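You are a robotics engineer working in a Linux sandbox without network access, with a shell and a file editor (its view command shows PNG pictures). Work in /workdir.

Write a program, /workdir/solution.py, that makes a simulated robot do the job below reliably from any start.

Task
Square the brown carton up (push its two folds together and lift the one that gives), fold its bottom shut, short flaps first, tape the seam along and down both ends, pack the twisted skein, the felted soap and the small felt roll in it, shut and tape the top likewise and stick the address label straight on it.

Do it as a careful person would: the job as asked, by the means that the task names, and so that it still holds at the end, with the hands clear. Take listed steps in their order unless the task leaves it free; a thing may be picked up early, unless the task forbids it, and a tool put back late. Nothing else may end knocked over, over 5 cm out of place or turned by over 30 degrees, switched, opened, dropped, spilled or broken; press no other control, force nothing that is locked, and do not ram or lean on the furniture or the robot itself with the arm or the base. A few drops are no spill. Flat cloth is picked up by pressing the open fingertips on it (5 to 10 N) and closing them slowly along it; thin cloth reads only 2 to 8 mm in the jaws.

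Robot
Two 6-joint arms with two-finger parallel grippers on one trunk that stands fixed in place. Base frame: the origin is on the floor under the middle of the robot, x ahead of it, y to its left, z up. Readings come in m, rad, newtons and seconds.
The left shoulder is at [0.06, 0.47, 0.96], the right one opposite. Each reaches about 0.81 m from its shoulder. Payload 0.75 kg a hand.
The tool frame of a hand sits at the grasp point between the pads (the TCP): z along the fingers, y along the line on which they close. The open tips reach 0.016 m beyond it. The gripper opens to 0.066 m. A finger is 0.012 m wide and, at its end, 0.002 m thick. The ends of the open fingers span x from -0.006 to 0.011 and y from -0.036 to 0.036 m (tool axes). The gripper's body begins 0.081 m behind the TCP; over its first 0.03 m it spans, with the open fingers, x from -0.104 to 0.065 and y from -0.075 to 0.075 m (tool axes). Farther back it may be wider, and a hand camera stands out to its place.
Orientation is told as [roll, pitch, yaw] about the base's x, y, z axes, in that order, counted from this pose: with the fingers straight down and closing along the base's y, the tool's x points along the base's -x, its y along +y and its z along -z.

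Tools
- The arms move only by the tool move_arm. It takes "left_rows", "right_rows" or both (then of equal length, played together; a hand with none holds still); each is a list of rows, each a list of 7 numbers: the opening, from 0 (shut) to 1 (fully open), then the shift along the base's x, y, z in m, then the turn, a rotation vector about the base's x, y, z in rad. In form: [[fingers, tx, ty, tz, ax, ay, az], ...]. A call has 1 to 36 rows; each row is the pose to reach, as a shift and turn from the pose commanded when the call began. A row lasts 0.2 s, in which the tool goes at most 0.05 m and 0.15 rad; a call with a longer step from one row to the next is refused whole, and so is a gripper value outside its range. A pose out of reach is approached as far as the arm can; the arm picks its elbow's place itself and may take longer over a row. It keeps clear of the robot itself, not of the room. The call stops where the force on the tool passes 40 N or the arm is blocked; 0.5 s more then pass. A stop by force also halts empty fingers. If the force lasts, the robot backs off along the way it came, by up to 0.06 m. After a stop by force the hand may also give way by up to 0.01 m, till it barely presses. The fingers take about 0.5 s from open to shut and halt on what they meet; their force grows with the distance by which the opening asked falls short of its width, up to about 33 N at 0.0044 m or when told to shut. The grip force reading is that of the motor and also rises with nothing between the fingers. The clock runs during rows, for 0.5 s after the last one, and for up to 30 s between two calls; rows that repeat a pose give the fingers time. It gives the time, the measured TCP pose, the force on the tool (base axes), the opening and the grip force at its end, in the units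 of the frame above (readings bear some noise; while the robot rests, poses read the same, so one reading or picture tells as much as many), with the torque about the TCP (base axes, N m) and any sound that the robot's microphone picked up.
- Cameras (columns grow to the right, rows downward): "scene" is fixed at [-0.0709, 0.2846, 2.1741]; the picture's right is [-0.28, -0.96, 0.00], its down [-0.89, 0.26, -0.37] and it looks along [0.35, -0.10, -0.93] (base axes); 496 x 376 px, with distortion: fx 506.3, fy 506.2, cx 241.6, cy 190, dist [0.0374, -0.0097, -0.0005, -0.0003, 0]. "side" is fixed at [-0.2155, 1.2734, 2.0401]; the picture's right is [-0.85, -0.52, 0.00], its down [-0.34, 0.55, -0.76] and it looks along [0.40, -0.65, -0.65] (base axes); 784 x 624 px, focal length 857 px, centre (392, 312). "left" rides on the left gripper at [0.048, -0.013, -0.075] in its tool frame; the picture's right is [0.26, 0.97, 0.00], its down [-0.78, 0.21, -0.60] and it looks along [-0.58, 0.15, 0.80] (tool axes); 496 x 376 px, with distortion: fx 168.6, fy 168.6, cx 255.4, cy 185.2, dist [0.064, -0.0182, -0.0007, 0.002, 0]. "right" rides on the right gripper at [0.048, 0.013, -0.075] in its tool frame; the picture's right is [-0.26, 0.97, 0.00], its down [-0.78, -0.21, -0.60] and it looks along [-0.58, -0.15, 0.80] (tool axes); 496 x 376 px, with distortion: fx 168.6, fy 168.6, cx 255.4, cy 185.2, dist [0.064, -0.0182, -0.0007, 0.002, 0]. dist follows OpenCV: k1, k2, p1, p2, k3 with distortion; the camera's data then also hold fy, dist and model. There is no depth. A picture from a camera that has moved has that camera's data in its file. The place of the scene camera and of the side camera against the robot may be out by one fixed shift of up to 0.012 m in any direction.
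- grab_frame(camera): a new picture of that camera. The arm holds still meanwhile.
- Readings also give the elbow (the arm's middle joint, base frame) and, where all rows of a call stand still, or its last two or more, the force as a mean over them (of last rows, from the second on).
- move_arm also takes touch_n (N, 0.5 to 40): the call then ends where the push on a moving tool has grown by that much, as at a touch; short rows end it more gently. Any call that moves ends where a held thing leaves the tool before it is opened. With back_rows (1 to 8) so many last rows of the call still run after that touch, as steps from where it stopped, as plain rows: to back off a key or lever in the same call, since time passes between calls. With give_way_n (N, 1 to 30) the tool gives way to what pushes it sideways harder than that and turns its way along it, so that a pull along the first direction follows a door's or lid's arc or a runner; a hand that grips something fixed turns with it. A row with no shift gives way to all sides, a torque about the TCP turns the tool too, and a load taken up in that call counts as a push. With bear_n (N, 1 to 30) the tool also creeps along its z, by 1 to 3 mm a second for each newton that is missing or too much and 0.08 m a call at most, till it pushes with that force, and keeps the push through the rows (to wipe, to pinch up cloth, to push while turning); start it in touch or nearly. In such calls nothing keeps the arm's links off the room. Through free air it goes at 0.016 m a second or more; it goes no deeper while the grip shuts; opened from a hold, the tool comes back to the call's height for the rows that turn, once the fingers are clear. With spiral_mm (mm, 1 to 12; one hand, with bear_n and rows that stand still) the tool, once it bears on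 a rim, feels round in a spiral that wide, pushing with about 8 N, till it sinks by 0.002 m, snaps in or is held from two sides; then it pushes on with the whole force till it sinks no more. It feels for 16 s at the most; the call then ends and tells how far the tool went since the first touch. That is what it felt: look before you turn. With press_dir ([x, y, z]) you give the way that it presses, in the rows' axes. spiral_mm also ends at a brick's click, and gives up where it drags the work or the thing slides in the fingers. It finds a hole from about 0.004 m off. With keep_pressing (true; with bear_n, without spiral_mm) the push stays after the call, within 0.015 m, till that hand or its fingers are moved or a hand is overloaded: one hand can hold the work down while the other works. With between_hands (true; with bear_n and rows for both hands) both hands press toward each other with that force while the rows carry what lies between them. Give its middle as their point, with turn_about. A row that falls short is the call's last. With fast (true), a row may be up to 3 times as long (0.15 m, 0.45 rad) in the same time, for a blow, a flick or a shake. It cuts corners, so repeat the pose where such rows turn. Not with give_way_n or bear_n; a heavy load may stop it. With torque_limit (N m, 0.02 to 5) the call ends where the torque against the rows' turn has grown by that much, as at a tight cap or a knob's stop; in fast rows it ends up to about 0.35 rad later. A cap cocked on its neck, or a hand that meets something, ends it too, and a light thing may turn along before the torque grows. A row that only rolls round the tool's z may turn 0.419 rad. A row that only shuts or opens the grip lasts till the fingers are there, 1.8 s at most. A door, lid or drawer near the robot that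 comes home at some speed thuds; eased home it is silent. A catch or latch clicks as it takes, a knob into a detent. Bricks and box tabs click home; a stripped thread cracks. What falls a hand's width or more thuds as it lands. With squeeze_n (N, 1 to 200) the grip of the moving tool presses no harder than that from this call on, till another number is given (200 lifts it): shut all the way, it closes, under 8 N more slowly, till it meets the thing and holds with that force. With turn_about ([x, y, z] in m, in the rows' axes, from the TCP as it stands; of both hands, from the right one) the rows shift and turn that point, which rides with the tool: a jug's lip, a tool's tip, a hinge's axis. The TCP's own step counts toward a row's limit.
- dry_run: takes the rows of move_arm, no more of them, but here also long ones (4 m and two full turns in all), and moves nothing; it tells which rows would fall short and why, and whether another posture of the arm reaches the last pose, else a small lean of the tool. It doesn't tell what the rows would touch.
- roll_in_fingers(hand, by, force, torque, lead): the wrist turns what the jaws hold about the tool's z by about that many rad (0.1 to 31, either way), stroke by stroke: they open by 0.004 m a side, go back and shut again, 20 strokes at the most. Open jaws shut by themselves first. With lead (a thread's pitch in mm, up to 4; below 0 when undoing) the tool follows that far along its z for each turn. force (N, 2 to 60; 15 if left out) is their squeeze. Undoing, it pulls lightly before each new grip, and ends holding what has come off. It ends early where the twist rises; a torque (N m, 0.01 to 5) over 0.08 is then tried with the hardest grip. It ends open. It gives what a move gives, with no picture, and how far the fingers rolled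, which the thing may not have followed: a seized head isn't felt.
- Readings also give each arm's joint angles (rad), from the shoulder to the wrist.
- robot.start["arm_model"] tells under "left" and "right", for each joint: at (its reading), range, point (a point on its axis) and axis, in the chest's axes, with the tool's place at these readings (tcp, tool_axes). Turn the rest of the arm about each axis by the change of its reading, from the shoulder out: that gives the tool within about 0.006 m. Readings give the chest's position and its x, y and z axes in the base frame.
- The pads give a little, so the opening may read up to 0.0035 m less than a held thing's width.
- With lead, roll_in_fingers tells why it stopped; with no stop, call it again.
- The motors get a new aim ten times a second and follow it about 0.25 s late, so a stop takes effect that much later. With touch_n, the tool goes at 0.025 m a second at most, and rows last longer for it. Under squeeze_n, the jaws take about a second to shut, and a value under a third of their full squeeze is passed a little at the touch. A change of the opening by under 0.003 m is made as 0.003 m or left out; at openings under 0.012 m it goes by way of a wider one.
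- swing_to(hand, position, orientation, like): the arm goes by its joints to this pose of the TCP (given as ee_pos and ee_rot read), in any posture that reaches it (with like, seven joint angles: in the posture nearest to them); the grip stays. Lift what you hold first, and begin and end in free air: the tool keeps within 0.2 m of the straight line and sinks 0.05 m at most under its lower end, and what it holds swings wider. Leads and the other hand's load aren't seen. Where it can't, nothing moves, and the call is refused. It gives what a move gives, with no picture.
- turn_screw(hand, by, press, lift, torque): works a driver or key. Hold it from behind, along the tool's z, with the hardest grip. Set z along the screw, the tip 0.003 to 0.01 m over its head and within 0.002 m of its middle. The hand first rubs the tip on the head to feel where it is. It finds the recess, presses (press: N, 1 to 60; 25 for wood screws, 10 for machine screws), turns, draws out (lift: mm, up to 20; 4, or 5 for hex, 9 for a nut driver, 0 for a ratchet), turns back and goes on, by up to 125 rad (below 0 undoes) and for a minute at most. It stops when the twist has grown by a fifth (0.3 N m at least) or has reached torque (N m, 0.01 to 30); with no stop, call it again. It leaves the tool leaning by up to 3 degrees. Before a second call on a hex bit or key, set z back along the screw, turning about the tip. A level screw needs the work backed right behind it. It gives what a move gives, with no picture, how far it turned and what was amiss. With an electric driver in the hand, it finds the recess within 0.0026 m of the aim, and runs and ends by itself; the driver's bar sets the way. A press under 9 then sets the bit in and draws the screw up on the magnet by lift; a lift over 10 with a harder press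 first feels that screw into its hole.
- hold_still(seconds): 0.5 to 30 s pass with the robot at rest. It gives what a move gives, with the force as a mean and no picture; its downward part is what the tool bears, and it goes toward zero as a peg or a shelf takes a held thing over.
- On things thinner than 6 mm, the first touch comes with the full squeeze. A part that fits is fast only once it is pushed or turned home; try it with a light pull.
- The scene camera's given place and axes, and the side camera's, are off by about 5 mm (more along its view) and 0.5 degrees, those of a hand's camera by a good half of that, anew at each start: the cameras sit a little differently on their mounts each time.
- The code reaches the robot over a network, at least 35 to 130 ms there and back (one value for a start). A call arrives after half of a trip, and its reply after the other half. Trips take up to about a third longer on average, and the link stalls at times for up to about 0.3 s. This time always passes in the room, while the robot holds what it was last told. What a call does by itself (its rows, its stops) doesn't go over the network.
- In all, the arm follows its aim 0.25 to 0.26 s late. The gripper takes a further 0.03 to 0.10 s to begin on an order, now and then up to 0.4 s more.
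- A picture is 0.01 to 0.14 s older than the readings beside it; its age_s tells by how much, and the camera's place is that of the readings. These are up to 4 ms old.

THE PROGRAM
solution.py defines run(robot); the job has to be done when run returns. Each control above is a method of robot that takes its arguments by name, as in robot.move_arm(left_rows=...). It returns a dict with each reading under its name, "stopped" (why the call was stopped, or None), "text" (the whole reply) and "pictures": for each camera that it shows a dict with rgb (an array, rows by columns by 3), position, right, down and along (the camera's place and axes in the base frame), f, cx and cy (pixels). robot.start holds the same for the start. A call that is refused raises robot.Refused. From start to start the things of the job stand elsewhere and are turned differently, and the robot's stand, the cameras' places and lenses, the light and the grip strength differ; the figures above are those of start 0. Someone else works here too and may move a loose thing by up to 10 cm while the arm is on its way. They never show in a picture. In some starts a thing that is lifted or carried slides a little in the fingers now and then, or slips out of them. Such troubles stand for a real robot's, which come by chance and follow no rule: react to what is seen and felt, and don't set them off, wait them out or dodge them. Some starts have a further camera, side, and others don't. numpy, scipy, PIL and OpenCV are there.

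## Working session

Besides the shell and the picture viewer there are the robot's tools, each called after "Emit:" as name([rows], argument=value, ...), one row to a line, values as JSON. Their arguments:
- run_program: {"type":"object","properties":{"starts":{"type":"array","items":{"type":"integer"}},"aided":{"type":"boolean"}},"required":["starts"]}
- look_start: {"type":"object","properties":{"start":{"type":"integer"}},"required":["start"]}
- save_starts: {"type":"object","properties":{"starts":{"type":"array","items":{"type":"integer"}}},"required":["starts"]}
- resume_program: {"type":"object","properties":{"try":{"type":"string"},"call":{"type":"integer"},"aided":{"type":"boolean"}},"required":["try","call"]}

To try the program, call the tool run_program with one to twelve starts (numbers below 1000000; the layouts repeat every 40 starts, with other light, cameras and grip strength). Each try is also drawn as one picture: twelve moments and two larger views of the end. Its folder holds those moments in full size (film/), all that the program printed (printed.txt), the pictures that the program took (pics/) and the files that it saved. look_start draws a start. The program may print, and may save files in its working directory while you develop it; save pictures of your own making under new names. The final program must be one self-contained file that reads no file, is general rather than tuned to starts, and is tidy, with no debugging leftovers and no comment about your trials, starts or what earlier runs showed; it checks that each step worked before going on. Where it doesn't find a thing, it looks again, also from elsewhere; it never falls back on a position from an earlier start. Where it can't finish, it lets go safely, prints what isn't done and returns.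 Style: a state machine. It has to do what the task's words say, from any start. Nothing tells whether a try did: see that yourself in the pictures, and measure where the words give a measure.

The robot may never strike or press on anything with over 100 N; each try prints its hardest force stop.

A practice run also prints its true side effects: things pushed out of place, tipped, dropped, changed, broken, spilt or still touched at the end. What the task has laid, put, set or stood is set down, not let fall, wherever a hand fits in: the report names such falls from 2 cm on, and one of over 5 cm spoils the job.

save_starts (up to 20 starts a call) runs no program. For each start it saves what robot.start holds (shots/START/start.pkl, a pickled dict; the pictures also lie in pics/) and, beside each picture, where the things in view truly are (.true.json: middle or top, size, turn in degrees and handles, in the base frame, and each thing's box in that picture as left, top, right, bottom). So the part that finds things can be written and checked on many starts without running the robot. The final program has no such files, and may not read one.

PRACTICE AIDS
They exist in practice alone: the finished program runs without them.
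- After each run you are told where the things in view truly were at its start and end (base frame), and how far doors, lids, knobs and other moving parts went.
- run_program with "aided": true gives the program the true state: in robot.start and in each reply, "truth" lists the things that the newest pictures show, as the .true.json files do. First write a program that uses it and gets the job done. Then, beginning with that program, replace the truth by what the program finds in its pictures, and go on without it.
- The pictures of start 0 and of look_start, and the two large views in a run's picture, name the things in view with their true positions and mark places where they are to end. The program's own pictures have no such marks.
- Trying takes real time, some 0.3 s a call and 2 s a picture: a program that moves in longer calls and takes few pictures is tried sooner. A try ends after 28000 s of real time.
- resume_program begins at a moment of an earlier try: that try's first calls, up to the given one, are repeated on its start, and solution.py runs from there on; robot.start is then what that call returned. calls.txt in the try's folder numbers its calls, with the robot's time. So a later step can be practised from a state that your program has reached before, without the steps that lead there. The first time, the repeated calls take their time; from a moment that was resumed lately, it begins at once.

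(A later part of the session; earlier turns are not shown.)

Emit:
run_program(starts=[137,138,139,140,141,142,143,144])

```text
start 137: the program ran to its end; ended at 918 s after 538 calls; force stops 0; side effects: none; picture: runs/154_start137/film.png
truly, at the start (base frame, m): brown carton middle [0.385, 0.048, 0.742], turned -78.0 degrees; twisted skein middle [0.339, 0.263, 0.758], turned -110.0 degrees; brown carton inside top [0.341, 0.039, 0.813], turned -78.0 degrees; felted soap middle [0.451, 0.317, 0.756], turned 96.0 degrees; small felt roll middle [0.52, 0.324, 0.759], turned -91.0 degrees; address label middle [0.587, -0.532, 0.815], turned -105.0 degrees; brown carton left wall middle [0.378, 0.083, 0.748], turned to 2.0 degrees (shut 90.0, open 0.0); brown carton back bottom flap middle [0.329, -0.106, 0.751], turned to 0.0 degrees (shut 90.0, open 0.0); brown carton left top flap middle [0.458, 0.1, 0.748], turned to 0.0 degrees (shut 90.0, open 0.0); brown carton left bottom flap middle [0.297, 0.066, 0.748], turned to 0.0 degrees (shut 90.0, open 0.0); brown carton front bottom flap middle [0.3, 0.031, 0.742], turned to 0.0 degrees (shut 90.0, open 0.0); brown carton back wall middle [0.413, -0.088, 0.751], turned to 178.0 degrees (shut 90.0, open 0.0); brown carton front top flap middle [0.469, 0.066, 0.742], turned to 0.0 degrees (shut 90.0, open 0.0); leaflet middle [0.662, 0.243, 0.887], turned -96.0 degrees; brown carton back top flap middle [0.498, -0.071, 0.751], turned to 0.0 degrees (shut 90.0, open 0.0)
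truly, at the end (base frame, m): brown carton middle [0.356, -0.053, 0.792], turned 155.0 degrees; twisted skein middle [0.344, -0.02, 0.766], turned -22.0 degrees; brown carton inside top [0.386, 0.012, 0.748], turned 155.0 degrees; felted soap middle [0.382, 0.05, 0.762], turned 151.0 degrees; small felt roll middle [0.349, 0.019, 0.786], turned -23.0 degrees; address label middle [0.371, -0.002, 0.845], turned -113.0 degrees; brown carton front top flap middle [0.371, -0.02, 0.843], turned to 90.3 degrees (shut 90.0, open 0.0); brown carton right top flap middle [0.32, 0.045, 0.839], turned to 89.9 degrees (shut 90.0, open 0.0); brown carton back top flap middle [0.396, 0.048, 0.843], turned to 90.3 degrees (shut 90.0, open 0.0); brown carton left top flap middle [0.448, -0.018, 0.838], turned to 91.2 degrees (shut 90.0, open 0.0); brown carton back wall middle [0.411, 0.08, 0.792], turned to 92.6 degrees (shut 90.0, open 0.0); brown carton right wall middle [0.287, 0.059, 0.792], turned to 87.4 degrees (shut 90.0, open 0.0); brown carton left wall middle [0.48, -0.032, 0.792], turned to 87.4 degrees (shut 90.0, open 0.0); brown carton front bottom flap middle [0.371, -0.02, 0.742], turned to 90.0 degrees (shut 90.0, open 0.0); brown carton back bottom flap middle [0.396, 0.048, 0.742], turned to 90.0 degrees (shut 90.0, open 0.0); brown carton left bottom flap middle [0.448, -0.018, 0.745], turned to 89.7 degrees (shut 90.0, open 0.0)
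truly, parts that move: brown carton left wall turns from 90 (shut) to 0 (open) degrees: 2 at the start, 2 to 135 on the way, 87.4 at the end; brown carton back bottom flap turns from 90 (shut) to 0 (open) degrees: 0 at the start, 0 to 90.4 on the way, 90 at the end; brown carton left top flap turns from 90 (shut) to 0 (open) degrees: 0 at the start, -3.3 to 162.8 on the way, 91.2 at the end; brown carton left bottom flap turns from 90 (shut) to 0 (open) degrees: 0 at the start, -2.4 to 103.5 on the way, 89.7 at the end; brown carton front bottom flap turns from 90 (shut) to 0 (open) degrees: 0 at the start, -4.7 to 90.6 on the way, 90 at the end; brown carton back wall turns from 90 (shut) to 0 (open) degrees: 178 at the start, 45 to 178 on the way, 92.6 at the end; brown carton front top flap turns from 90 (shut) to 0 (open) degrees: 0 at the start, -36.6 to 90.4 on the way, 90.3 at the end; brown carton back top flap turns from 90 (shut) to 0 (open) degrees: 0 at the start, -35.2 to 90.4 on the way, 90.3 at the end

start 138: the program ran to its end; ended at 935 s after 566 calls; force stops 0; side effects: none; picture: runs/154_start138/film.png
truly, at the start (base frame, m): brown carton middle [0.415, 0.21, 0.742], turned -90.0 degrees; twisted skein middle [0.439, 0.539, 0.758], turned -73.0 degrees; brown carton inside top [0.37, 0.21, 0.813], turned -90.0 degrees; felted soap middle [0.31, 0.352, 0.756], turned 169.0 degrees; small felt roll middle [0.531, 0.409, 0.759], turned -85.0 degrees; address label middle [0.445, -0.31, 0.815], turned -90.0 degrees; brown carton back bottom flap middle [0.329, 0.07, 0.751], turned to 0.0 degrees (shut 90.0, open 0.0); brown carton back wall middle [0.415, 0.07, 0.751], turned to 178.0 degrees (shut 90.0, open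 0.0); brown carton front bottom flap middle [0.329, 0.21, 0.742], turned to 0.0 degrees (shut 90.0, open 0.0); teal tape gun middle [0.439, -0.143, 0.769], turned 6.0 degrees; brown carton back top flap middle [0.501, 0.07, 0.751], turned to 0.0 degrees (shut 90.0, open 0.0); brown carton left bottom flap middle [0.333, 0.245, 0.748], turned to 0.0 degrees (shut 90.0, open 0.0); brown carton left wall middle [0.415, 0.245, 0.748], turned to 2.0 degrees (shut 90.0, open 0.0); brown carton front top flap middle [0.501, 0.21, 0.742], turned to 0.0 degrees (shut 90.0, open 0.0); brown carton left top flap middle [0.497, 0.245, 0.748], turned to 0.0 degrees (shut 90.0, open 0.0); leaflet middle [0.634, 0.42, 0.887], turned -90.0 degrees
truly, at the end (base frame, m): brown carton middle [0.358, -0.009, 0.792], turned 154.0 degrees; twisted skein middle [0.345, 0.029, 0.766], turned -25.0 degrees; brown carton inside top [0.389, 0.056, 0.748], turned 154.0 degrees; felted soap middle [0.381, 0.096, 0.762], turned -26.0 degrees; small felt roll middle [0.353, 0.065, 0.789], turned -24.0 degrees; address label middle [0.372, 0.042, 0.845], turned -116.0 degrees; brown carton front top flap middle [0.373, 0.024, 0.843], turned to 90.3 degrees (shut 90.0, open 0.0); brown carton right top flap middle [0.323, 0.09, 0.839], turned to 90.0 degrees (shut 90.0, open 0.0); brown carton back top flap middle [0.399, 0.091, 0.843], turned to 90.3 degrees (shut 90.0, open 0.0); brown carton left top flap middle [0.449, 0.025, 0.839], turned to 90.0 degrees (shut 90.0, open 0.0); brown carton back wall middle [0.414, 0.123, 0.792], turned to 92.8 degrees (shut 90.0, open 0.0); brown carton right wall middle [0.29, 0.104, 0.792], turned to 87.2 degrees (shut 90.0, open 0.0); teal tape gun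 middle [0.439, -0.154, 0.769], turned 9.0 degrees; brown carton left wall middle [0.482, 0.011, 0.792], turned to 87.2 degrees (shut 90.0, open 0.0); brown carton front bottom flap middle [0.373, 0.024, 0.742], turned to 90.0 degrees (shut 90.0, open 0.0); brown carton back bottom flap middle [0.399, 0.091, 0.742], turned to 90.0 degrees (shut 90.0, open 0.0)
truly, parts that move: brown carton back bottom flap turns from 90 (shut) to 0 (open) degrees: 0 at the start, -0.6 to 90.4 on the way, 90 at the end; brown carton back wall turns from 90 (shut) to 0 (open) degrees: 178 at the start, 45 to 178 on the way, 92.8 at the end; brown carton front bottom flap turns from 90 (shut) to 0 (open) degrees: 0 at the start, -4.9 to 90.7 on the way, 90 at the end; brown carton back top flap turns from 90 (shut) to 0 (open) degrees: 0 at the start, -34.6 to 90.3 on the way, 90.3 at the end; brown carton left bottom flap turns from 90 (shut) to 0 (open) degrees: 0 at the start, -1.9 to 104.9 on the way, 89.7 at the end; brown carton left wall turns from 90 (shut) to 0 (open) degrees: 2 at the start, 2 to 135 on the way, 87.2 at the end; brown carton front top flap turns from 90 (shut) to 0 (open) degrees: 0 at the start, -35.6 to 90.4 on the way, 90.3 at the end; brown carton left top flap turns from 90 (shut) to 0 (open) degrees: 0 at the start, -1.3 to 161.6 on the way, 90 at the end
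take_gun: stopped in row 7 (right hand): the held thing left the tool; the commanded pose is now the measured one

start 139: the program ran to its end; ended at 916 s after 550 calls; force stops 0; side effects: none; picture: runs/154_start139/film.png
truly, at the start (base frame, m): brown carton middle [0.456, 0.031, 0.742], turned -105.0 degrees; twisted skein middle [0.348, 0.301, 0.758], turned -75.0 degrees; brown carton inside top [0.413, 0.042, 0.813], turned -105.0 degrees; felted soap middle [0.514, 0.214, 0.756], turned -52.0 degrees; small felt roll middle [0.523, 0.4, 0.759], turned 176.0 degrees; address label middle [0.539, -0.529, 0.815], turned -100.0 degrees; brown carton back bottom flap middle [0.337, -0.082, 0.751], turned to 0.0 degrees (shut 90.0, open 0.0); brown carton left bottom flap middle [0.386, 0.086, 0.748], turned to 0.0 degrees (shut 90.0, open 0.0); brown carton back wall middle [0.421, -0.104, 0.751], turned to 178.0 degrees (shut 90.0, open 0.0); brown carton front bottom flap middle [0.373, 0.053, 0.742], turned to 0.0 degrees (shut 90.0, open 0.0); brown carton left wall middle [0.465, 0.065, 0.748], turned to 2.0 degrees (shut 90.0, open 0.0); leaflet middle [0.677, 0.23, 0.887], turned -91.0 degrees; brown carton back top flap middle [0.504, -0.126, 0.751], turned to 0.0 degrees (shut 90.0, open 0.0); brown carton left top flap middle [0.545, 0.044, 0.748], turned to 0.0 degrees (shut 90.0, open 0.0); brown carton front top flap middle [0.54, 0.009, 0.742], turned to 0.0 degrees (shut 90.0, open 0.0); teal tape gun middle [0.49, -0.312, 0.769], turned 4.0 degrees
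truly, at the end (base frame, m): brown carton middle [0.359, -0.053, 0.792], turned 151.0 degrees; twisted skein middle [0.35, -0.012, 0.766], turned -26.0 degrees; brown carton inside top [0.394, 0.01, 0.748], turned 151.0 degrees; felted soap middle [0.384, 0.05, 0.762], turned -29.0 degrees; small felt roll middle [0.357, 0.023, 0.788], turned 155.0 degrees; address label middle [0.378, -0.007, 0.845], turned -120.0 degrees; brown carton front top flap middle [0.376, -0.022, 0.843], turned to 90.3 degrees (shut 90.0, open 0.0); brown carton right top flap middle [0.329, 0.047, 0.839], turned to 90.0 degrees (shut 90.0, open 0.0); brown carton back top flap middle [0.405, 0.044, 0.843], turned to 90.3 degrees (shut 90.0, open 0.0); brown carton left top flap middle [0.453, -0.024, 0.839], turned to 90.3 degrees (shut 90.0, open 0.0); brown carton right wall middle [0.297, 0.063, 0.792], turned to 87.2 degrees (shut 90.0, open 0.0); brown carton back wall middle [0.422, 0.076, 0.792], turned to 92.8 degrees (shut 90.0, open 0.0); brown carton left wall middle [0.485, -0.04, 0.792], turned to 87.2 degrees (shut 90.0, open 0.0); brown carton front bottom flap middle [0.376, -0.022, 0.742], turned to 90.0 degrees (shut 90.0, open 0.0); brown carton back bottom flap middle [0.405, 0.044, 0.742], turned to 90.0 degrees (shut 90.0, open 0.0); brown carton left bottom flap middle [0.453, -0.024, 0.745], turned to 89.7 degrees (shut 90.0, open 0.0)
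truly, parts that move: brown carton back bottom flap turns from 90 (shut) to 0 (open) degrees: 0 at the start, 0 to 90.3 on the way, 90 at the end; brown carton left bottom flap turns from 90 (shut) to 0 (open) degrees: 0 at the start, -2.1 to 104.6 on the way, 89.7 at the end; brown carton back wall turns from 90 (shut) to 0 (open) degrees: 178 at the start, 45 to 178 on the way, 92.8 at the end; brown carton front bottom flap turns from 90 (shut) to 0 (open) degrees: 0 at the start, -4.8 to 90.7 on the way, 90 at the end; brown carton left wall turns from 90 (shut) to 0 (open) degrees: 2 at the start, 2 to 135 on the way, 87.2 at the end; brown carton back top flap turns from 90 (shut) to 0 (open) degrees: 0 at the start, -35.7 to 90.3 on the way, 90.3 at the end; brown carton left top flap turns from 90 (shut) to 0 (open) degrees: 0 at the start, -2.5 to 162.4 on the way, 90.3 at the end; brown carton front top flap turns from 90 (shut) to 0 (open) degrees: 0 at the start, -38.4 to 90.4 on the way, 90.3 at the end

start 140: the program ran to its end; ended at 1234 s after 691 calls; force stops 0; side effects: order back top is still touched; picture: runs/154_start140/film.png
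truly, at the start (base frame, m): brown carton middle [0.403, 0.141, 0.742], turned -80.0 degrees; twisted skein middle [0.425, 0.315, 0.758], turned 170.0 degrees; brown carton inside top [0.359, 0.134, 0.813], turned -80.0 degrees; felted soap middle [0.438, 0.415, 0.756], turned 77.0 degrees; small felt roll middle [0.551, 0.406, 0.759], turned -90.0 degrees; address label middle [0.406, -0.417, 0.815], turned -109.0 degrees; brown carton back bottom flap middle [0.341, -0.011, 0.751], turned to 0.0 degrees (shut 90.0, open 0.0); brown carton back wall middle [0.426, 0.003, 0.751], turned to 178.0 degrees (shut 90.0, open 0.0); brown carton front bottom flap middle [0.317, 0.127, 0.742], turned to 0.0 degrees (shut 90.0, open 0.0); brown carton left bottom flap middle [0.315, 0.162, 0.748], turned to 0.0 degrees (shut 90.0, open 0.0); brown carton left wall middle [0.397, 0.176, 0.748], turned to 2.0 degrees (shut 90.0, open 0.0); brown carton left top flap middle [0.478, 0.19, 0.748], turned to 0.0 degrees (shut 90.0, open 0.0); brown carton back top flap middle [0.511, 0.018, 0.751], turned to 0.0 degrees (shut 90.0, open 0.0); leaflet middle [0.661, 0.308, 0.887], turned -86.0 degrees; brown carton front top flap middle [0.488, 0.156, 0.742], turned to 0.0 degrees (shut 90.0, open 0.0); teal tape gun middle [0.505, -0.255, 0.769], turned -3.0 degrees
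truly, at the end (base frame, m): brown carton middle [0.391, 0.167, 0.97], turned 79.0 degrees; twisted skein middle [0.429, 0.189, 0.959], turned 80.0 degrees; brown carton inside top [0.469, 0.17, 1.003], turned 79.0 degrees; felted soap middle [0.464, 0.229, 0.978], turned 80.0 degrees; small felt roll middle [0.401, 0.214, 0.976], turned -100.0 degrees; address label middle [0.406, -0.417, 0.815], turned -109.0 degrees; brown carton back top flap middle [0.416, 0.222, 1.073], turned to 89.4 degrees (shut 90.0, open 0.0); brown carton left top flap middle [0.385, 0.145, 1.076], turned to 89.7 degrees (shut 90.0, open 0.0); brown carton front top flap middle [0.372, 0.197, 1.021], turned to 89.4 degrees (shut 90.0, open 0.0); brown carton back wall middle [0.477, 0.212, 1.075], turned to 92.5 degrees (shut 90.0, open 0.0); brown carton left wall middle [0.417, 0.096, 1.071], turned to 87.5 degrees (shut 90.0, open 0.0); brown carton back bottom flap middle [0.496, 0.182, 1.024], turned to 89.1 degrees (shut 90.0, open 0.0); brown carton left bottom flap middle [0.458, 0.108, 1.031], turned to 89.6 degrees (shut 90.0, open 0.0); brown carton front bottom flap middle [0.452, 0.157, 0.972], turned to 89.1 degrees (shut 90.0, open 0.0); teal tape gun middle [0.503, -0.262, 0.769], turned -1.0 degrees; leaflet middle [0.665, 0.309, 0.887], turned -87.0 degrees
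truly, parts that move: brown carton back bottom flap turns from 90 (shut) to 0 (open) degrees: 0 at the start, 0 to 90.3 on the way, 89.1 at the end; brown carton back wall turns from 90 (shut) to 0 (open) degrees: 178 at the start, 45 to 178 on the way, 92.5 at the end; brown carton front bottom flap turns from 90 (shut) to 0 (open) degrees: 0 at the start, -4.4 to 90.6 on the way, 89.1 at the end; brown carton left bottom flap turns from 90 (shut) to 0 (open) degrees: 0 at the start, -2 to 103.9 on the way, 89.6 at the end; brown carton left wall turns from 90 (shut) to 0 (open) degrees: 2 at the start, 2 to 135 on the way, 87.5 at the end; brown carton left top flap turns from 90 (shut) to 0 (open) degrees: 0 at the start, -2.2 to 157.5 on the way, 89.7 at the end; brown carton back top flap turns from 90 (shut) to 0 (open) degrees: 0 at the start, -34.3 to 90.3 on the way, 89.4 at the end; brown carton front top flap turns from 90 (shut) to 0 (open) degrees: 0 at the start, -36.4 to 90.4 on the way, 89.4 at the end
check_tape: the carton does not show as it should
inspect: the carton does not show as it should
inspect: the carton does not show as it should
inspect: the carton does not show as it should
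inspect: the carton does not show as it should
inspect: the carton does not show as it should
inspect: the carton does not show as it should
inspect: the carton does not show as it should
inspect: the carton does not show as it should
inspect: the carton does not show as it should
inspect: the carton does not show as it should
inspect: the carton does not show as it should
inspect: the carton does not show as it should
Not done: shut and tape its top, stick the label on straight

start 141: the program ran to its end; ended at 963 s after 541 calls; force stops 0; side effects: none; picture: runs/154_start141/film.png
truly, at the start (base frame, m): brown carton middle [0.483, 0.067, 0.742], turned -98.0 degrees; twisted skein middle [0.428, 0.463, 0.758], turned -109.0 degrees; brown carton inside top [0.439, 0.073, 0.813], turned -98.0 degrees; felted soap middle [0.462, 0.315, 0.756], turned -43.0 degrees; small felt roll middle [0.585, 0.367, 0.759], turned 101.0 degrees; address label middle [0.571, -0.427, 0.815], turned -76.0 degrees; brown carton left bottom flap middle [0.406, 0.113, 0.748], turned to 0.0 degrees (shut 90.0, open 0.0); brown carton left wall middle [0.487, 0.102, 0.748], turned to 2.0 degrees (shut 90.0, open 0.0); brown carton front bottom flap middle [0.397, 0.079, 0.742], turned to 0.0 degrees (shut 90.0, open 0.0); brown carton back bottom flap middle [0.378, -0.06, 0.751], turned to 0.0 degrees (shut 90.0, open 0.0); brown carton left top flap middle [0.569, 0.091, 0.748], turned to 0.0 degrees (shut 90.0, open 0.0); leaflet middle [0.734, 0.32, 0.887], turned -90.0 degrees; brown carton back wall middle [0.464, -0.072, 0.751], turned to 178.0 degrees (shut 90.0, open 0.0); brown carton front top flap middle [0.568, 0.055, 0.742], turned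 to 0.0 degrees (shut 90.0, open 0.0); brown carton back top flap middle [0.549, -0.083, 0.751], turned to 0.0 degrees (shut 90.0, open 0.0); label printer plug middle [0.852, 0.18, 0.995], turned 90.0 degrees
truly, at the end (base frame, m): brown carton middle [0.384, -0.064, 0.792], turned 150.0 degrees; twisted skein middle [0.374, -0.025, 0.766], turned -31.0 degrees; brown carton inside top [0.421, -0.002, 0.748], turned 150.0 degrees; felted soap middle [0.412, 0.039, 0.762], turned -29.0 degrees; small felt roll middle [0.388, 0.008, 0.79], turned 152.0 degrees; address label middle [0.409, -0.027, 0.845], turned 60.0 degrees; brown carton right top flap middle [0.357, 0.037, 0.839], turned to 90.0 degrees (shut 90.0, open 0.0); brown carton front top flap middle [0.402, -0.033, 0.843], turned to 90.3 degrees (shut 90.0, open 0.0); brown carton back top flap middle [0.433, 0.032, 0.843], turned to 90.3 degrees (shut 90.0, open 0.0); brown carton left top flap middle [0.478, -0.038, 0.839], turned to 90.0 degrees (shut 90.0, open 0.0); brown carton right wall middle [0.326, 0.054, 0.792], turned to 87.2 degrees (shut 90.0, open 0.0); brown carton back wall middle [0.451, 0.063, 0.792], turned to 92.8 degrees (shut 90.0, open 0.0); brown carton left wall middle [0.51, -0.054, 0.792], turned to 87.2 degrees (shut 90.0, open 0.0); brown carton front bottom flap middle [0.402, -0.033, 0.742], turned to 90.0 degrees (shut 90.0, open 0.0); brown carton back bottom flap middle [0.433, 0.032, 0.742], turned to 90.0 degrees (shut 90.0, open 0.0); brown carton left bottom flap middle [0.478, -0.038, 0.745], turned to 89.7 degrees (shut 90.0, open 0.0)
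truly, parts that move: brown carton left bottom flap turns from 90 (shut) to 0 (open) degrees: 0 at the start, -2.1 to 107.7 on the way, 89.7 at the end; brown carton left wall turns from 90 (shut) to 0 (open) degrees: 2 at the start, 2 to 135 on the way, 87.2 at the end; brown carton front bottom flap turns from 90 (shut) to 0 (open) degrees: 0 at the start, -4.7 to 90.5 on the way, 90 at the end; brown carton back bottom flap turns from 90 (shut) to 0 (open) degrees: 0 at the start, -0.2 to 90.4 on the way, 90 at the end; brown carton left top flap turns from 90 (shut) to 0 (open) degrees: 0 at the start, -3.7 to 160.2 on the way, 90 at the end; brown carton back wall turns from 90 (shut) to 0 (open) degrees: 178 at the start, 45 to 178 on the way, 92.8 at the end; brown carton front top flap turns from 90 (shut) to 0 (open) degrees: 0 at the start, -35.3 to 90.3 on the way, 90.3 at the end; brown carton back top flap turns from 90 (shut) to 0 (open) degrees: 0 at the start, -34.3 to 90.4 on the way, 90.3 at the end

start 142: the program ran to its end; ended at 897 s after 529 calls; force stops 0; side effects: none; picture: runs/154_start142/film.png
truly, at the start (base frame, m): brown carton middle [0.387, 0.214, 0.742], turned -90.0 degrees; twisted skein middle [0.315, 0.48, 0.758], turned -86.0 degrees; brown carton inside top [0.342, 0.214, 0.813], turned -90.0 degrees; felted soap middle [0.4, 0.569, 0.756], turned 125.0 degrees; small felt roll middle [0.471, 0.401, 0.759], turned -5.0 degrees; address label middle [0.445, -0.31, 0.815], turned -90.0 degrees; brown carton back bottom flap middle [0.301, 0.074, 0.751], turned to 0.0 degrees (shut 90.0, open 0.0); brown carton back wall middle [0.387, 0.074, 0.751], turned to 178.0 degrees (shut 90.0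, open 0.0); brown carton back top flap middle [0.473, 0.074, 0.751], turned to 0.0 degrees (shut 90.0, open 0.0); brown carton front bottom flap middle [0.301, 0.214, 0.742], turned to 0.0 degrees (shut 90.0, open 0.0); teal tape gun middle [0.439, -0.144, 0.769], turned 6.0 degrees; leaflet middle [0.634, 0.42, 0.887], turned -90.0 degrees; brown carton left bottom flap middle [0.305, 0.249, 0.748], turned to 0.0 degrees (shut 90.0, open 0.0); brown carton left wall middle [0.387, 0.249, 0.748], turned to 2.0 degrees (shut 90.0, open 0.0); brown carton front top flap middle [0.473, 0.214, 0.742], turned to 0.0 degrees (shut 90.0, open 0.0); brown carton left top flap middle [0.469, 0.249, 0.748], turned to 0.0 degrees (shut 90.0, open 0.0)
truly, at the end (base frame, m): brown carton middle [0.359, -0.009, 0.792], turned 153.0 degrees; twisted skein middle [0.346, 0.03, 0.766], turned -25.0 degrees; brown carton inside top [0.392, 0.055, 0.748], turned 153.0 degrees; felted soap middle [0.384, 0.094, 0.762], turned 152.0 degrees; small felt roll middle [0.354, 0.066, 0.79], turned 156.0 degrees; address label middle [0.374, 0.035, 0.845], turned -119.0 degrees; brown carton front top flap middle [0.376, 0.023, 0.843], turned to 90.3 degrees (shut 90.0, open 0.0); brown carton right top flap middle [0.327, 0.09, 0.839], turned to 90.0 degrees (shut 90.0, open 0.0); brown carton back top flap middle [0.404, 0.09, 0.843], turned to 90.3 degrees (shut 90.0, open 0.0); brown carton left top flap middle [0.452, 0.023, 0.839], turned to 90.5 degrees (shut 90.0, open 0.0); brown carton right wall middle [0.295, 0.105, 0.792], turned to 87.6 degrees (shut 90.0, open 0.0); brown carton back wall middle [0.42, 0.122, 0.792], turned to 92.4 degrees (shut 90.0, open 0.0); teal tape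 gun middle [0.436, -0.149, 0.769], turned 8.0 degrees; brown carton left wall middle [0.485, 0.008, 0.792], turned to 87.6 degrees (shut 90.0, open 0.0); brown carton front bottom flap middle [0.376, 0.023, 0.742], turned to 90.0 degrees (shut 90.0, open 0.0); brown carton back bottom flap middle [0.404, 0.09, 0.742], turned to 90.0 degrees (shut 90.0, open 0.0)
truly, parts that move: brown carton back bottom flap turns from 90 (shut) to 0 (open) degrees: 0 at the start, 0 to 90.4 on the way, 90 at the end; brown carton back wall turns from 90 (shut) to 0 (open) degrees: 178 at the start, 45 to 178 on the way, 92.4 at the end; brown carton back top flap turns from 90 (shut) to 0 (open) degrees: 0 at the start, -36.3 to 90.4 on the way, 90.3 at the end; brown carton front bottom flap turns from 90 (shut) to 0 (open) degrees: 0 at the start, -4.4 to 90.9 on the way, 90 at the end; brown carton left bottom flap turns from 90 (shut) to 0 (open) degrees: 0 at the start, -1.9 to 107.8 on the way, 89.7 at the end; brown carton left wall turns from 90 (shut) to 0 (open) degrees: 2 at the start, 2 to 135 on the way, 87.6 at the end; brown carton front top flap turns from 90 (shut) to 0 (open) degrees: 0 at the start, -37 to 90.4 on the way, 90.3 at the end; brown carton left top flap turns from 90 (shut) to 0 (open) degrees: 0 at the start, -2.5 to 161.3 on the way, 90.5 at the end

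start 143: the program ran to its end; ended at 906 s after 527 calls; force stops 0; side effects: none; picture: runs/154_start143/film.png
truly, at the start (base frame, m): brown carton middle [0.439, 0.115, 0.742], turned -77.0 degrees; twisted skein middle [0.375, 0.399, 0.758], turned 94.0 degrees; brown carton inside top [0.396, 0.105, 0.813], turned -77.0 degrees; felted soap middle [0.469, 0.366, 0.756], turned -149.0 degrees; small felt roll middle [0.586, 0.308, 0.759], turned -95.0 degrees; address label middle [0.649, -0.476, 0.815], turned -80.0 degrees; brown carton back bottom flap middle [0.388, -0.041, 0.751], turned to 0.0 degrees (shut 90.0, open 0.0); brown carton back wall middle [0.472, -0.021, 0.751], turned to 178.0 degrees (shut 90.0, open 0.0); brown carton front bottom flap middle [0.355, 0.095, 0.742], turned to 0.0 degrees (shut 90.0, open 0.0); brown carton left bottom flap middle [0.351, 0.13, 0.748], turned to 0.0 degrees (shut 90.0, open 0.0); brown carton left wall middle [0.431, 0.149, 0.748], turned to 2.0 degrees (shut 90.0, open 0.0); leaflet middle [0.734, 0.27, 0.887], turned -90.0 degrees; brown carton back top flap middle [0.556, -0.001, 0.751], turned to 0.0 degrees (shut 90.0, open 0.0); brown carton left top flap middle [0.511, 0.168, 0.748], turned to 0.0 degrees (shut 90.0, open 0.0); brown carton front top flap middle [0.523, 0.135, 0.742], turned to 0.0 degrees (shut 90.0, open 0.0); teal tape gun middle [0.554, -0.25, 0.769], turned 31.0 degrees
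truly, at the end (base frame, m): brown carton middle [0.379, -0.059, 0.792], turned 149.0 degrees; twisted skein middle [0.368, -0.021, 0.766], turned 153.0 degrees; brown carton inside top [0.416, 0.003, 0.748], turned 149.0 degrees; felted soap middle [0.407, 0.043, 0.762], turned -32.0 degrees; small felt roll middle [0.378, 0.015, 0.789], turned -27.0 degrees; address label middle [0.403, -0.02, 0.845], turned 59.0 degrees; brown carton right top flap middle [0.353, 0.042, 0.839], turned to 90.0 degrees (shut 90.0, open 0.0); brown carton front top flap middle [0.398, -0.028, 0.843], turned to 90.3 degrees (shut 90.0, open 0.0); brown carton back top flap middle [0.43, 0.037, 0.843], turned to 90.3 degrees (shut 90.0, open 0.0); brown carton left top flap middle [0.474, -0.034, 0.839], turned to 90.0 degrees (shut 90.0, open 0.0); brown carton right wall middle [0.322, 0.059, 0.792], turned to 87.5 degrees (shut 90.0, open 0.0); brown carton back wall middle [0.448, 0.067, 0.792], turned to 92.5 degrees (shut 90.0, open 0.0); brown carton left wall middle [0.505, -0.051, 0.792], turned to 87.5 degrees (shut 90.0, open 0.0); brown carton front bottom flap middle [0.398, -0.028, 0.742], turned to 90.0 degrees (shut 90.0, open 0.0); brown carton back bottom flap middle [0.43, 0.037, 0.742], turned to 90.0 degrees (shut 90.0, open 0.0); brown carton left bottom flap middle [0.474, -0.034, 0.745], turned to 89.7 degrees (shut 90.0, open 0.0)
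truly, parts that move: brown carton back bottom flap turns from 90 (shut) to 0 (open) degrees: 0 at the start, -0.4 to 90.4 on the way, 90 at the end; brown carton back wall turns from 90 (shut) to 0 (open) degrees: 178 at the start, 45 to 178 on the way, 92.5 at the end; brown carton front bottom flap turns from 90 (shut) to 0 (open) degrees: 0 at the start, -4.5 to 90.5 on the way, 90 at the end; brown carton left bottom flap turns from 90 (shut) to 0 (open) degrees: 0 at the start, -2.1 to 106.2 on the way, 89.7 at the end; brown carton left wall turns from 90 (shut) to 0 (open) degrees: 2 at the start, 2 to 135 on the way, 87.5 at the end; brown carton back top flap turns from 90 (shut) to 0 (open) degrees: 0 at the start, -35.6 to 90.4 on the way, 90.3 at the end; brown carton left top flap turns from 90 (shut) to 0 (open) degrees: 0 at the start, -2.7 to 162.8 on the way, 90 at the end; brown carton front top flap turns from 90 (shut) to 0 (open) degrees: 0 at the start, -34.4 to 90.4 on the way, 90.3 at the end

start 144: the program ran to its end; ended at 971 s after 537 calls; force stops 0; side effects: none; picture: runs/154_start144/film.png
truly, at the start (base frame, m): brown carton middle [0.385, 0.157, 0.742], turned -98.0 degrees; twisted skein middle [0.384, 0.502, 0.758], turned -63.0 degrees; brown carton inside top [0.34, 0.163, 0.813], turned -98.0 degrees; felted soap middle [0.398, 0.342, 0.756], turned -97.0 degrees; small felt roll middle [0.476, 0.378, 0.759], turned -87.0 degrees; address label middle [0.374, -0.399, 0.815], turned -100.0 degrees; brown carton back bottom flap middle [0.28, 0.029, 0.751], turned to 0.0 degrees (shut 90.0, open 0.0); brown carton back wall middle [0.366, 0.018, 0.751], turned to 178.0 degrees (shut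 90.0, open 0.0); brown carton back top flap middle [0.451, 0.006, 0.751], turned to 0.0 degrees (shut 90.0, open 0.0); brown carton front bottom flap middle [0.299, 0.168, 0.742], turned to 0.0 degrees (shut 90.0, open 0.0); brown carton left bottom flap middle [0.308, 0.202, 0.748], turned to 0.0 degrees (shut 90.0, open 0.0); teal tape gun middle [0.42, -0.183, 0.769], turned 1.0 degrees; brown carton left wall middle [0.389, 0.191, 0.748], turned to 2.0 degrees (shut 90.0, open 0.0); brown carton front top flap middle [0.47, 0.145, 0.742], turned to 0.0 degrees (shut 90.0, open 0.0); leaflet middle [0.613, 0.321, 0.887], turned -85.0 degrees; brown carton left top flap middle [0.471, 0.18, 0.748], turned to 0.0 degrees (shut 90.0, open 0.0)
truly, at the end (base frame, m): brown carton middle [0.359, -0.051, 0.792], turned 152.0 degrees; twisted skein middle [0.347, -0.015, 0.766], turned -26.0 degrees; brown carton inside top [0.392, 0.013, 0.748], turned 152.0 degrees; felted soap middle [0.384, 0.053, 0.762], turned -30.0 degrees; small felt roll middle [0.358, 0.021, 0.788], turned -26.0 degrees; address label middle [0.384, -0.008, 0.845], turned 62.0 degrees; brown carton front top flap middle [0.375, -0.019, 0.843], turned to 90.3 degrees (shut 90.0, open 0.0); brown carton right top flap middle [0.327, 0.049, 0.839], turned to 90.0 degrees (shut 90.0, open 0.0); brown carton back top flap middle [0.403, 0.048, 0.843], turned to 90.3 degrees (shut 90.0, open 0.0); brown carton left top flap middle [0.451, -0.02, 0.837], turned to 93.2 degrees (shut 90.0, open 0.0); brown carton back wall middle [0.42, 0.079, 0.792], turned to 92.8 degrees (shut 90.0, open 0.0); brown carton right wall middle [0.295, 0.064, 0.792], turned to 87.2 degrees (shut 90.0, open 0.0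); teal tape gun middle [0.418, -0.192, 0.769], turned 2.0 degrees; brown carton left wall middle [0.484, -0.035, 0.792], turned to 87.2 degrees (shut 90.0, open 0.0); brown carton front bottom flap middle [0.375, -0.019, 0.742], turned to 90.0 degrees (shut 90.0, open 0.0); brown carton back bottom flap middle [0.403, 0.048, 0.742], turned to 90.0 degrees (shut 90.0, open 0.0)
truly, parts that move: brown carton back bottom flap turns from 90 (shut) to 0 (open) degrees: 0 at the start, 0 to 90.4 on the way, 90 at the end; brown carton back wall turns from 90 (shut) to 0 (open) degrees: 178 at the start, 45 to 178 on the way, 92.8 at the end; brown carton back top flap turns from 90 (shut) to 0 (open) degrees: 0 at the start, -35.1 to 90.4 on the way, 90.3 at the end; brown carton front bottom flap turns from 90 (shut) to 0 (open) degrees: 0 at the start, -5.1 to 90.6 on the way, 90 at the end; brown carton left bottom flap turns from 90 (shut) to 0 (open) degrees: 0 at the start, -1.5 to 103.1 on the way, 89.7 at the end; brown carton left wall turns from 90 (shut) to 0 (open) degrees: 2 at the start, 2 to 135 on the way, 87.2 at the end; brown carton front top flap turns from 90 (shut) to 0 (open) degrees: 0 at the start, -36.7 to 90.4 on the way, 90.3 at the end; brown carton left top flap turns from 90 (shut) to 0 (open) degrees: 0 at the start, -2.2 to 172 on the way, 93.2 at the end
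```

View /workdir/runs/154_start140/film.png

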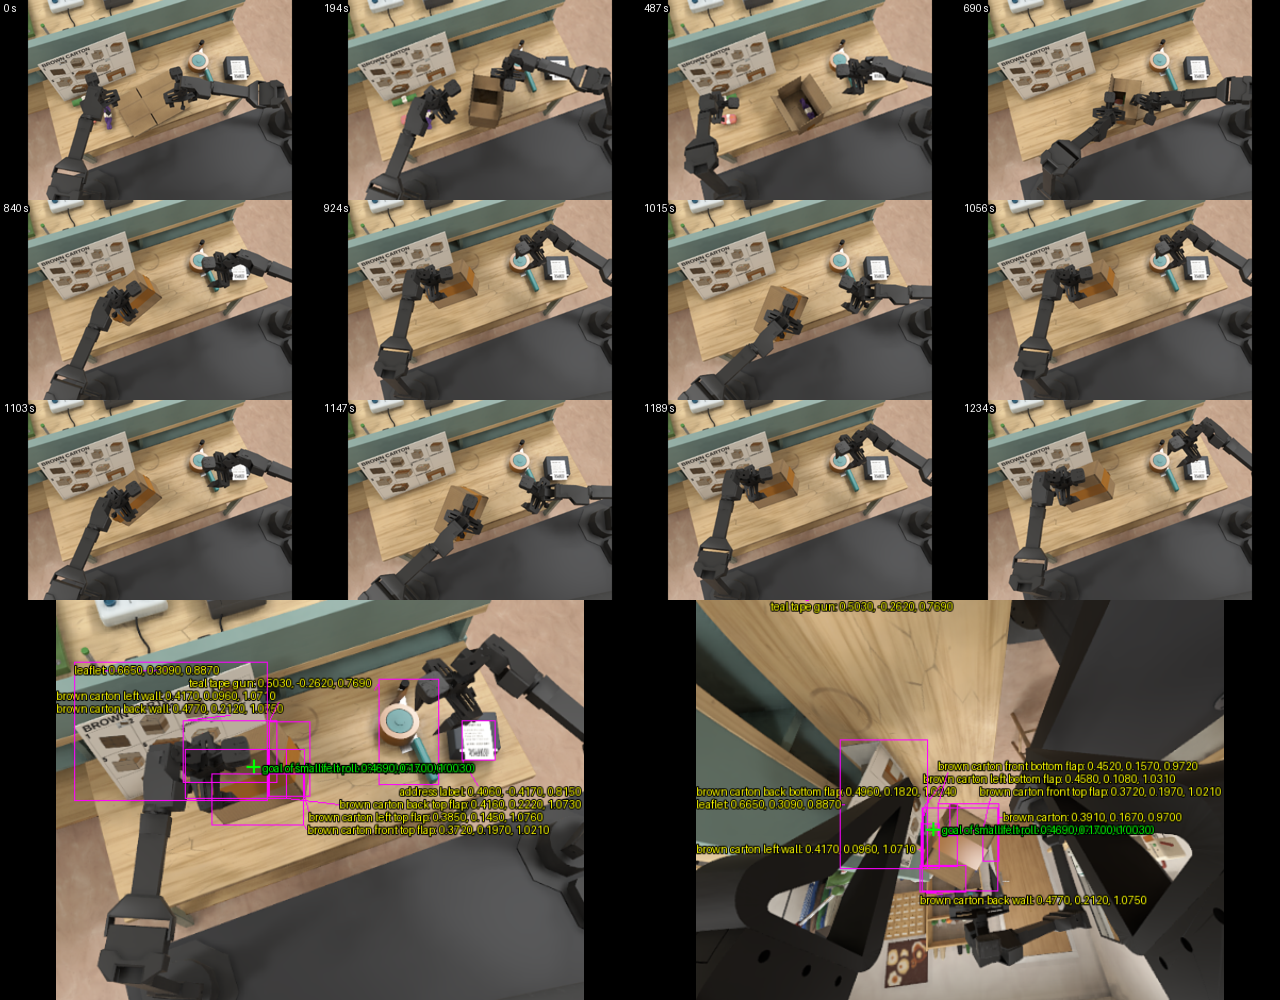

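```bash
cd /workdir && ls runs/154_start140/film runs/154_start140/pics | grep -v json | tr '\n' ' ' | cut -c1-6000
```

```text
runs/154_start140/film: 00_0s.png 01_194s.png 02_487s.png 03_690s.png 04_840s.png 05_924s.png 06_1015s.png 07_1056s.png 08_1103s.png 09_1147s.png 10_1189s.png 11_1234s.png  runs/154_start140/pics: 000_left.png 000_right.png 000_scene.png 000_side.png 003_left.png 004_right.png 006_left.png 007_right.png 010_left.png 011_right.png 013_left.png 014_right.png 017_left.png 018_right.png 020_left.png 021_right.png 024_left.png 025_right.png 027_left.png 028_right.png 031_left.png 032_right.png 034_left.png 035_right.png 036_scene.png 039_left.png 040_right.png 041_scene.png 064_left.png 065_right.png 066_scene.png 069_left.png 070_right.png 071_scene.png 081_left.png 082_right.png 083_scene.png 086_left.png 087_right.png 088_scene.png 092_left.png 094_right.png 095_scene.png 103_left.png 104_right.png 106_scene.png 119_left.png 120_right.png 121_scene.png 123_left.png 124_right.png 125_scene.png 134_left.png 135_right.png 136_scene.png 144_left.png 145_right.png 146_scene.png 150_left.png 151_right.png 152_scene.png 158_left.png 159_right.png 160_scene.png 162_right.png 163_scene.png 165_right.png 169_right.png 172_right.png 174_right.png 176_right.png 178_right.png 181_right.png 183_right.png 185_right.png 187_right.png 189_right.png 196_right.png 198_right.png 200_right.png 203_right.png 205_right.png 207_right.png 209_right.png 211_right.png 213_right.png 217_right.png 224_left.png 225_right.png 226_scene.png 228_left.png 229_right.png 230_scene.png 233_left.png 234_right.png 235_scene.png 243_left.png 244_right.png 245_scene.png 247_left.png 248_right.png 249_scene.png 257_left.png 258_right.png 259_scene.png 262_left.png 263_right.png 264_scene.png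 269_left.png 270_right.png 271_scene.png 273_left.png 276_left.png 277_scene.png 279_left.png 284_left.png 285_right.png 286_scene.png 296_left.png 299_left.png 300_scene.png 302_left.png 307_left.png 308_right.png 309_scene.png 320_left.png 322_left.png 323_scene.png 325_left.png 330_left.png 331_right.png 332_scene.png 341_left.png 343_left.png 344_right.png 345_scene.png 348_left.png 349_right.png 350_scene.png 355_left.png 356_right.png 357_scene.png 359_left.png 360_right.png 361_scene.png 367_left.png 368_right.png 369_scene.png 371_left.png 372_right.png 373_scene.png 380_left.png 381_right.png 382_scene.png 393_left.png 394_right.png 395_scene.png 397_left.png 398_right.png 399_scene.png 407_left.png 408_right.png 409_scene.png 416_left.png 417_right.png 418_scene.png 422_left.png 423_right.png 424_scene.png 429_left.png 430_right.png 431_scene.png 433_right.png 434_scene.png 436_right.png 440_right.png 442_right.png 444_right.png 446_right.png 448_right.png 450_right.png 452_right.png 454_right.png 457_right.png 459_right.png 465_right.png 467_right.png 469_right.png 471_right.png 473_right.png 475_right.png 477_right.png 479_right.png 481_right.png 486_right.png 492_left.png 493_right.png 494_scene.png 496_left.png 497_right.png 498_scene.png 500_left.png 501_right.png 502_scene.png 510_left.png 511_right.png 512_scene.png 514_left.png 515_right.png 516_scene.png 518_left.png 519_right.png 520_scene.png 528_left.png 529_right.png 530_scene.png 532_left.png 533_right.png 534_scene.png 536_left.png 537_right.png 538_scene.png 546_left.png 547_right.png 548_scene.png 550_left.png 551_right.png 552_scene.png 554_left.png 555_right.png 556_scene.png 564_left.png 565_right.png 566_scene.png 568_left.png 569_right.png 570_scene.png 572_left.png 573_right.png 574_scene.png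 582_left.png 583_right.png 584_scene.png 586_left.png 587_right.png 588_scene.png 590_left.png 591_right.png 592_scene.png 600_left.png 601_right.png 602_scene.png 604_left.png 605_right.png 606_scene.png 608_left.png 609_right.png 610_scene.png 618_left.png 619_right.png 620_scene.png 622_left.png 623_right.png 624_scene.png 626_left.png 627_right.png 628_scene.png 636_left.png 637_right.png 638_scene.png 640_left.png 641_right.png 642_scene.png 644_left.png 645_right.png 646_scene.png 654_left.png 655_right.png 656_scene.png 658_left.png 659_right.png 660_scene.png 662_left.png 663_right.png 664_scene.png 672_left.png 673_right.png 674_scene.png 676_left.png 677_right.png 678_scene.png 680_left.png 681_right.png 682_scene.png 690_left.png 691_right.png 692_scene.png 694_left.png 695_right.png 696_scene.png 698_left.png 699_right.png 700_scene.png 708_left.png 709_right.png 710_scene.png 712_left.png 713_right.png 714_scene.png 716_left.png 717_right.png 718_scene.png 
```

```bash
cd /workdir && cat > dev/sheet.py <<'EOF'
import sys, cv2, numpy as np
run=sys.argv[1]; names=sys.argv[3:]; cols=int(sys.argv[2])
ims=[]
for n in names:
    im=cv2.imread(f"/workdir/runs/{run}/pics/{n}.png"); im=cv2.resize(im,(496,376))
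    cv2.putText(im,n,(5,20),0,0.6,(0,255,255),2); ims.append(im)
while len(ims)%cols: ims.append(np.zeros_like(ims[0]))
cv2.imwrite("/workdir/tmp/a.png",np.vstack([np.hstack(ims[i:i+cols]) for i in range(0,len(ims),cols)]))
EOF
python3 dev/sheet.py 154_start140 3 429_left 431_scene 459_right 465_right 467_right 469_right 481_right 486_right 492_left
```

```text
(no output)
```

View /workdir/tmp/a.png

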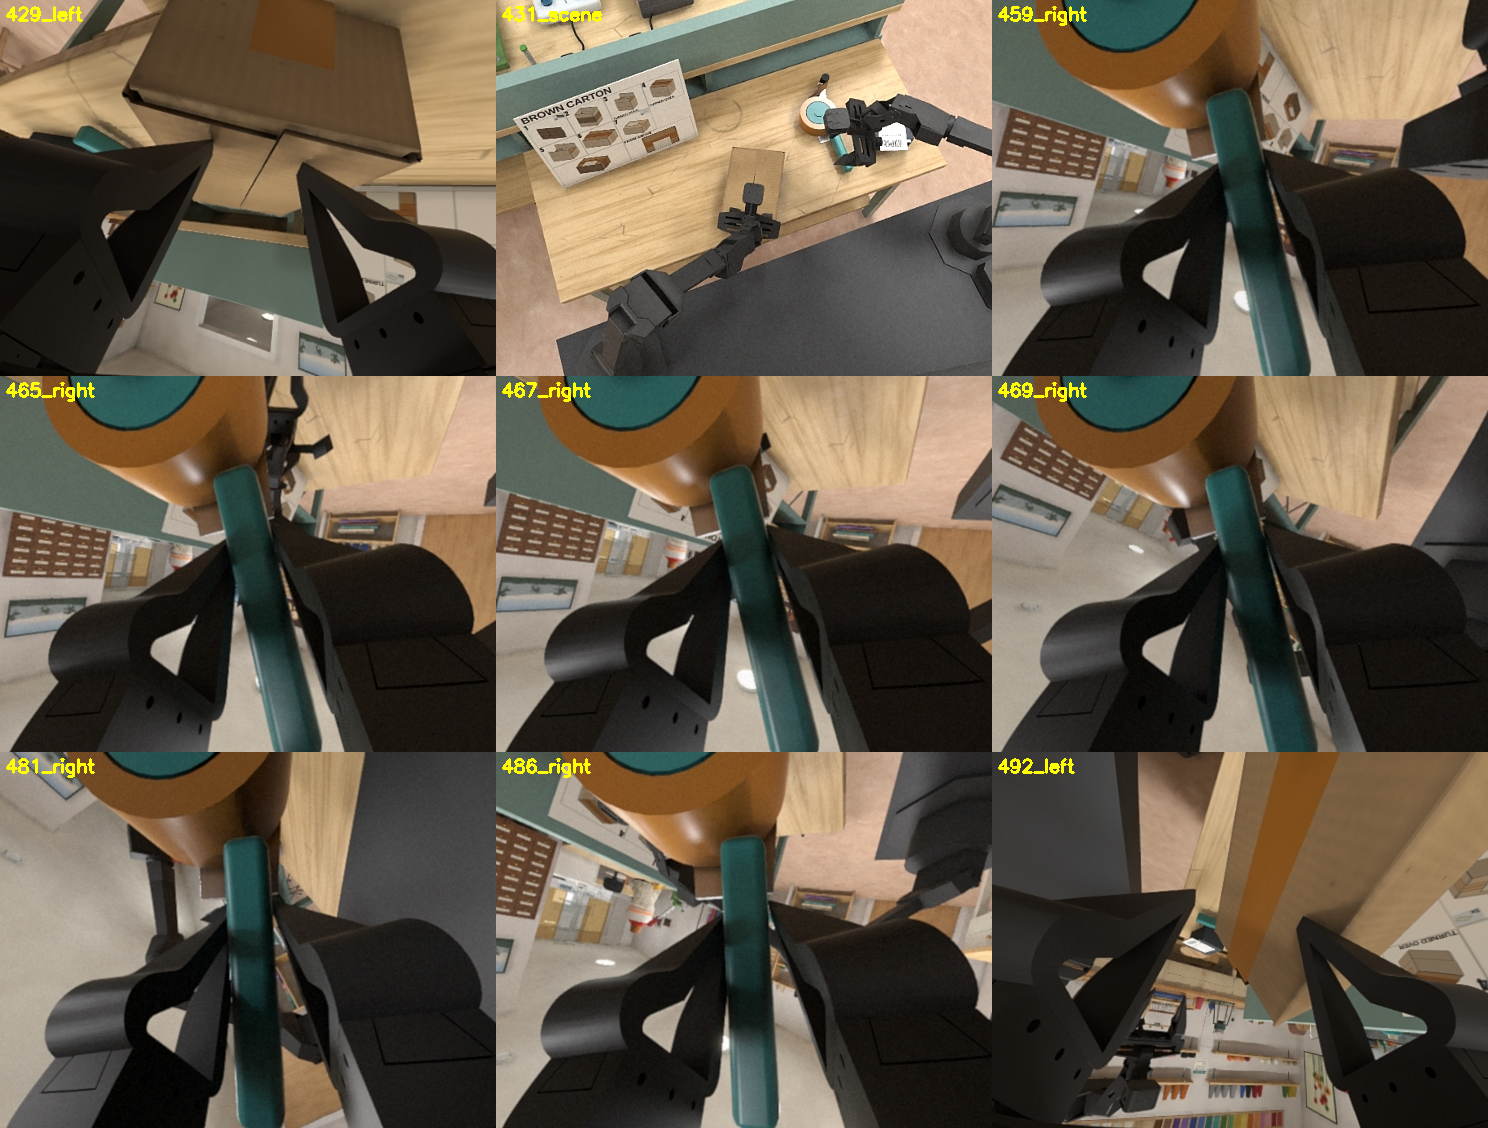

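```bash
cd /workdir && python3 - <<'EOF'
import cv2, numpy as np
ims=[]
for n,box in (("492_left",(230,90,400,260)),("514_left",(230,90,400,260)),("422_left",(230,90,400,260)),("493_right",(100,60,400,360)),("511_right",(100,60,400,360)),("515_right",(100,60,400,360))):
    im=cv2.imread(f"runs/154_start140/pics/{n}.png")[box[1]:box[3],box[0]:box[2]]
    im=cv2.resize(im,(480,480),interpolation=cv2.INTER_CUBIC); im=np.clip(255*(im/255.)**0.7,0,255).astype(np.uint8)
    cv2.putText(im,n,(5,20),0,0.6,(0,255,255),2); ims.append(im)
cv2.imwrite("tmp/a.png",np.vstack([np.hstack(ims[:3]),np.hstack(ims[3:])]))
EOF
```

```text
(no output)
```

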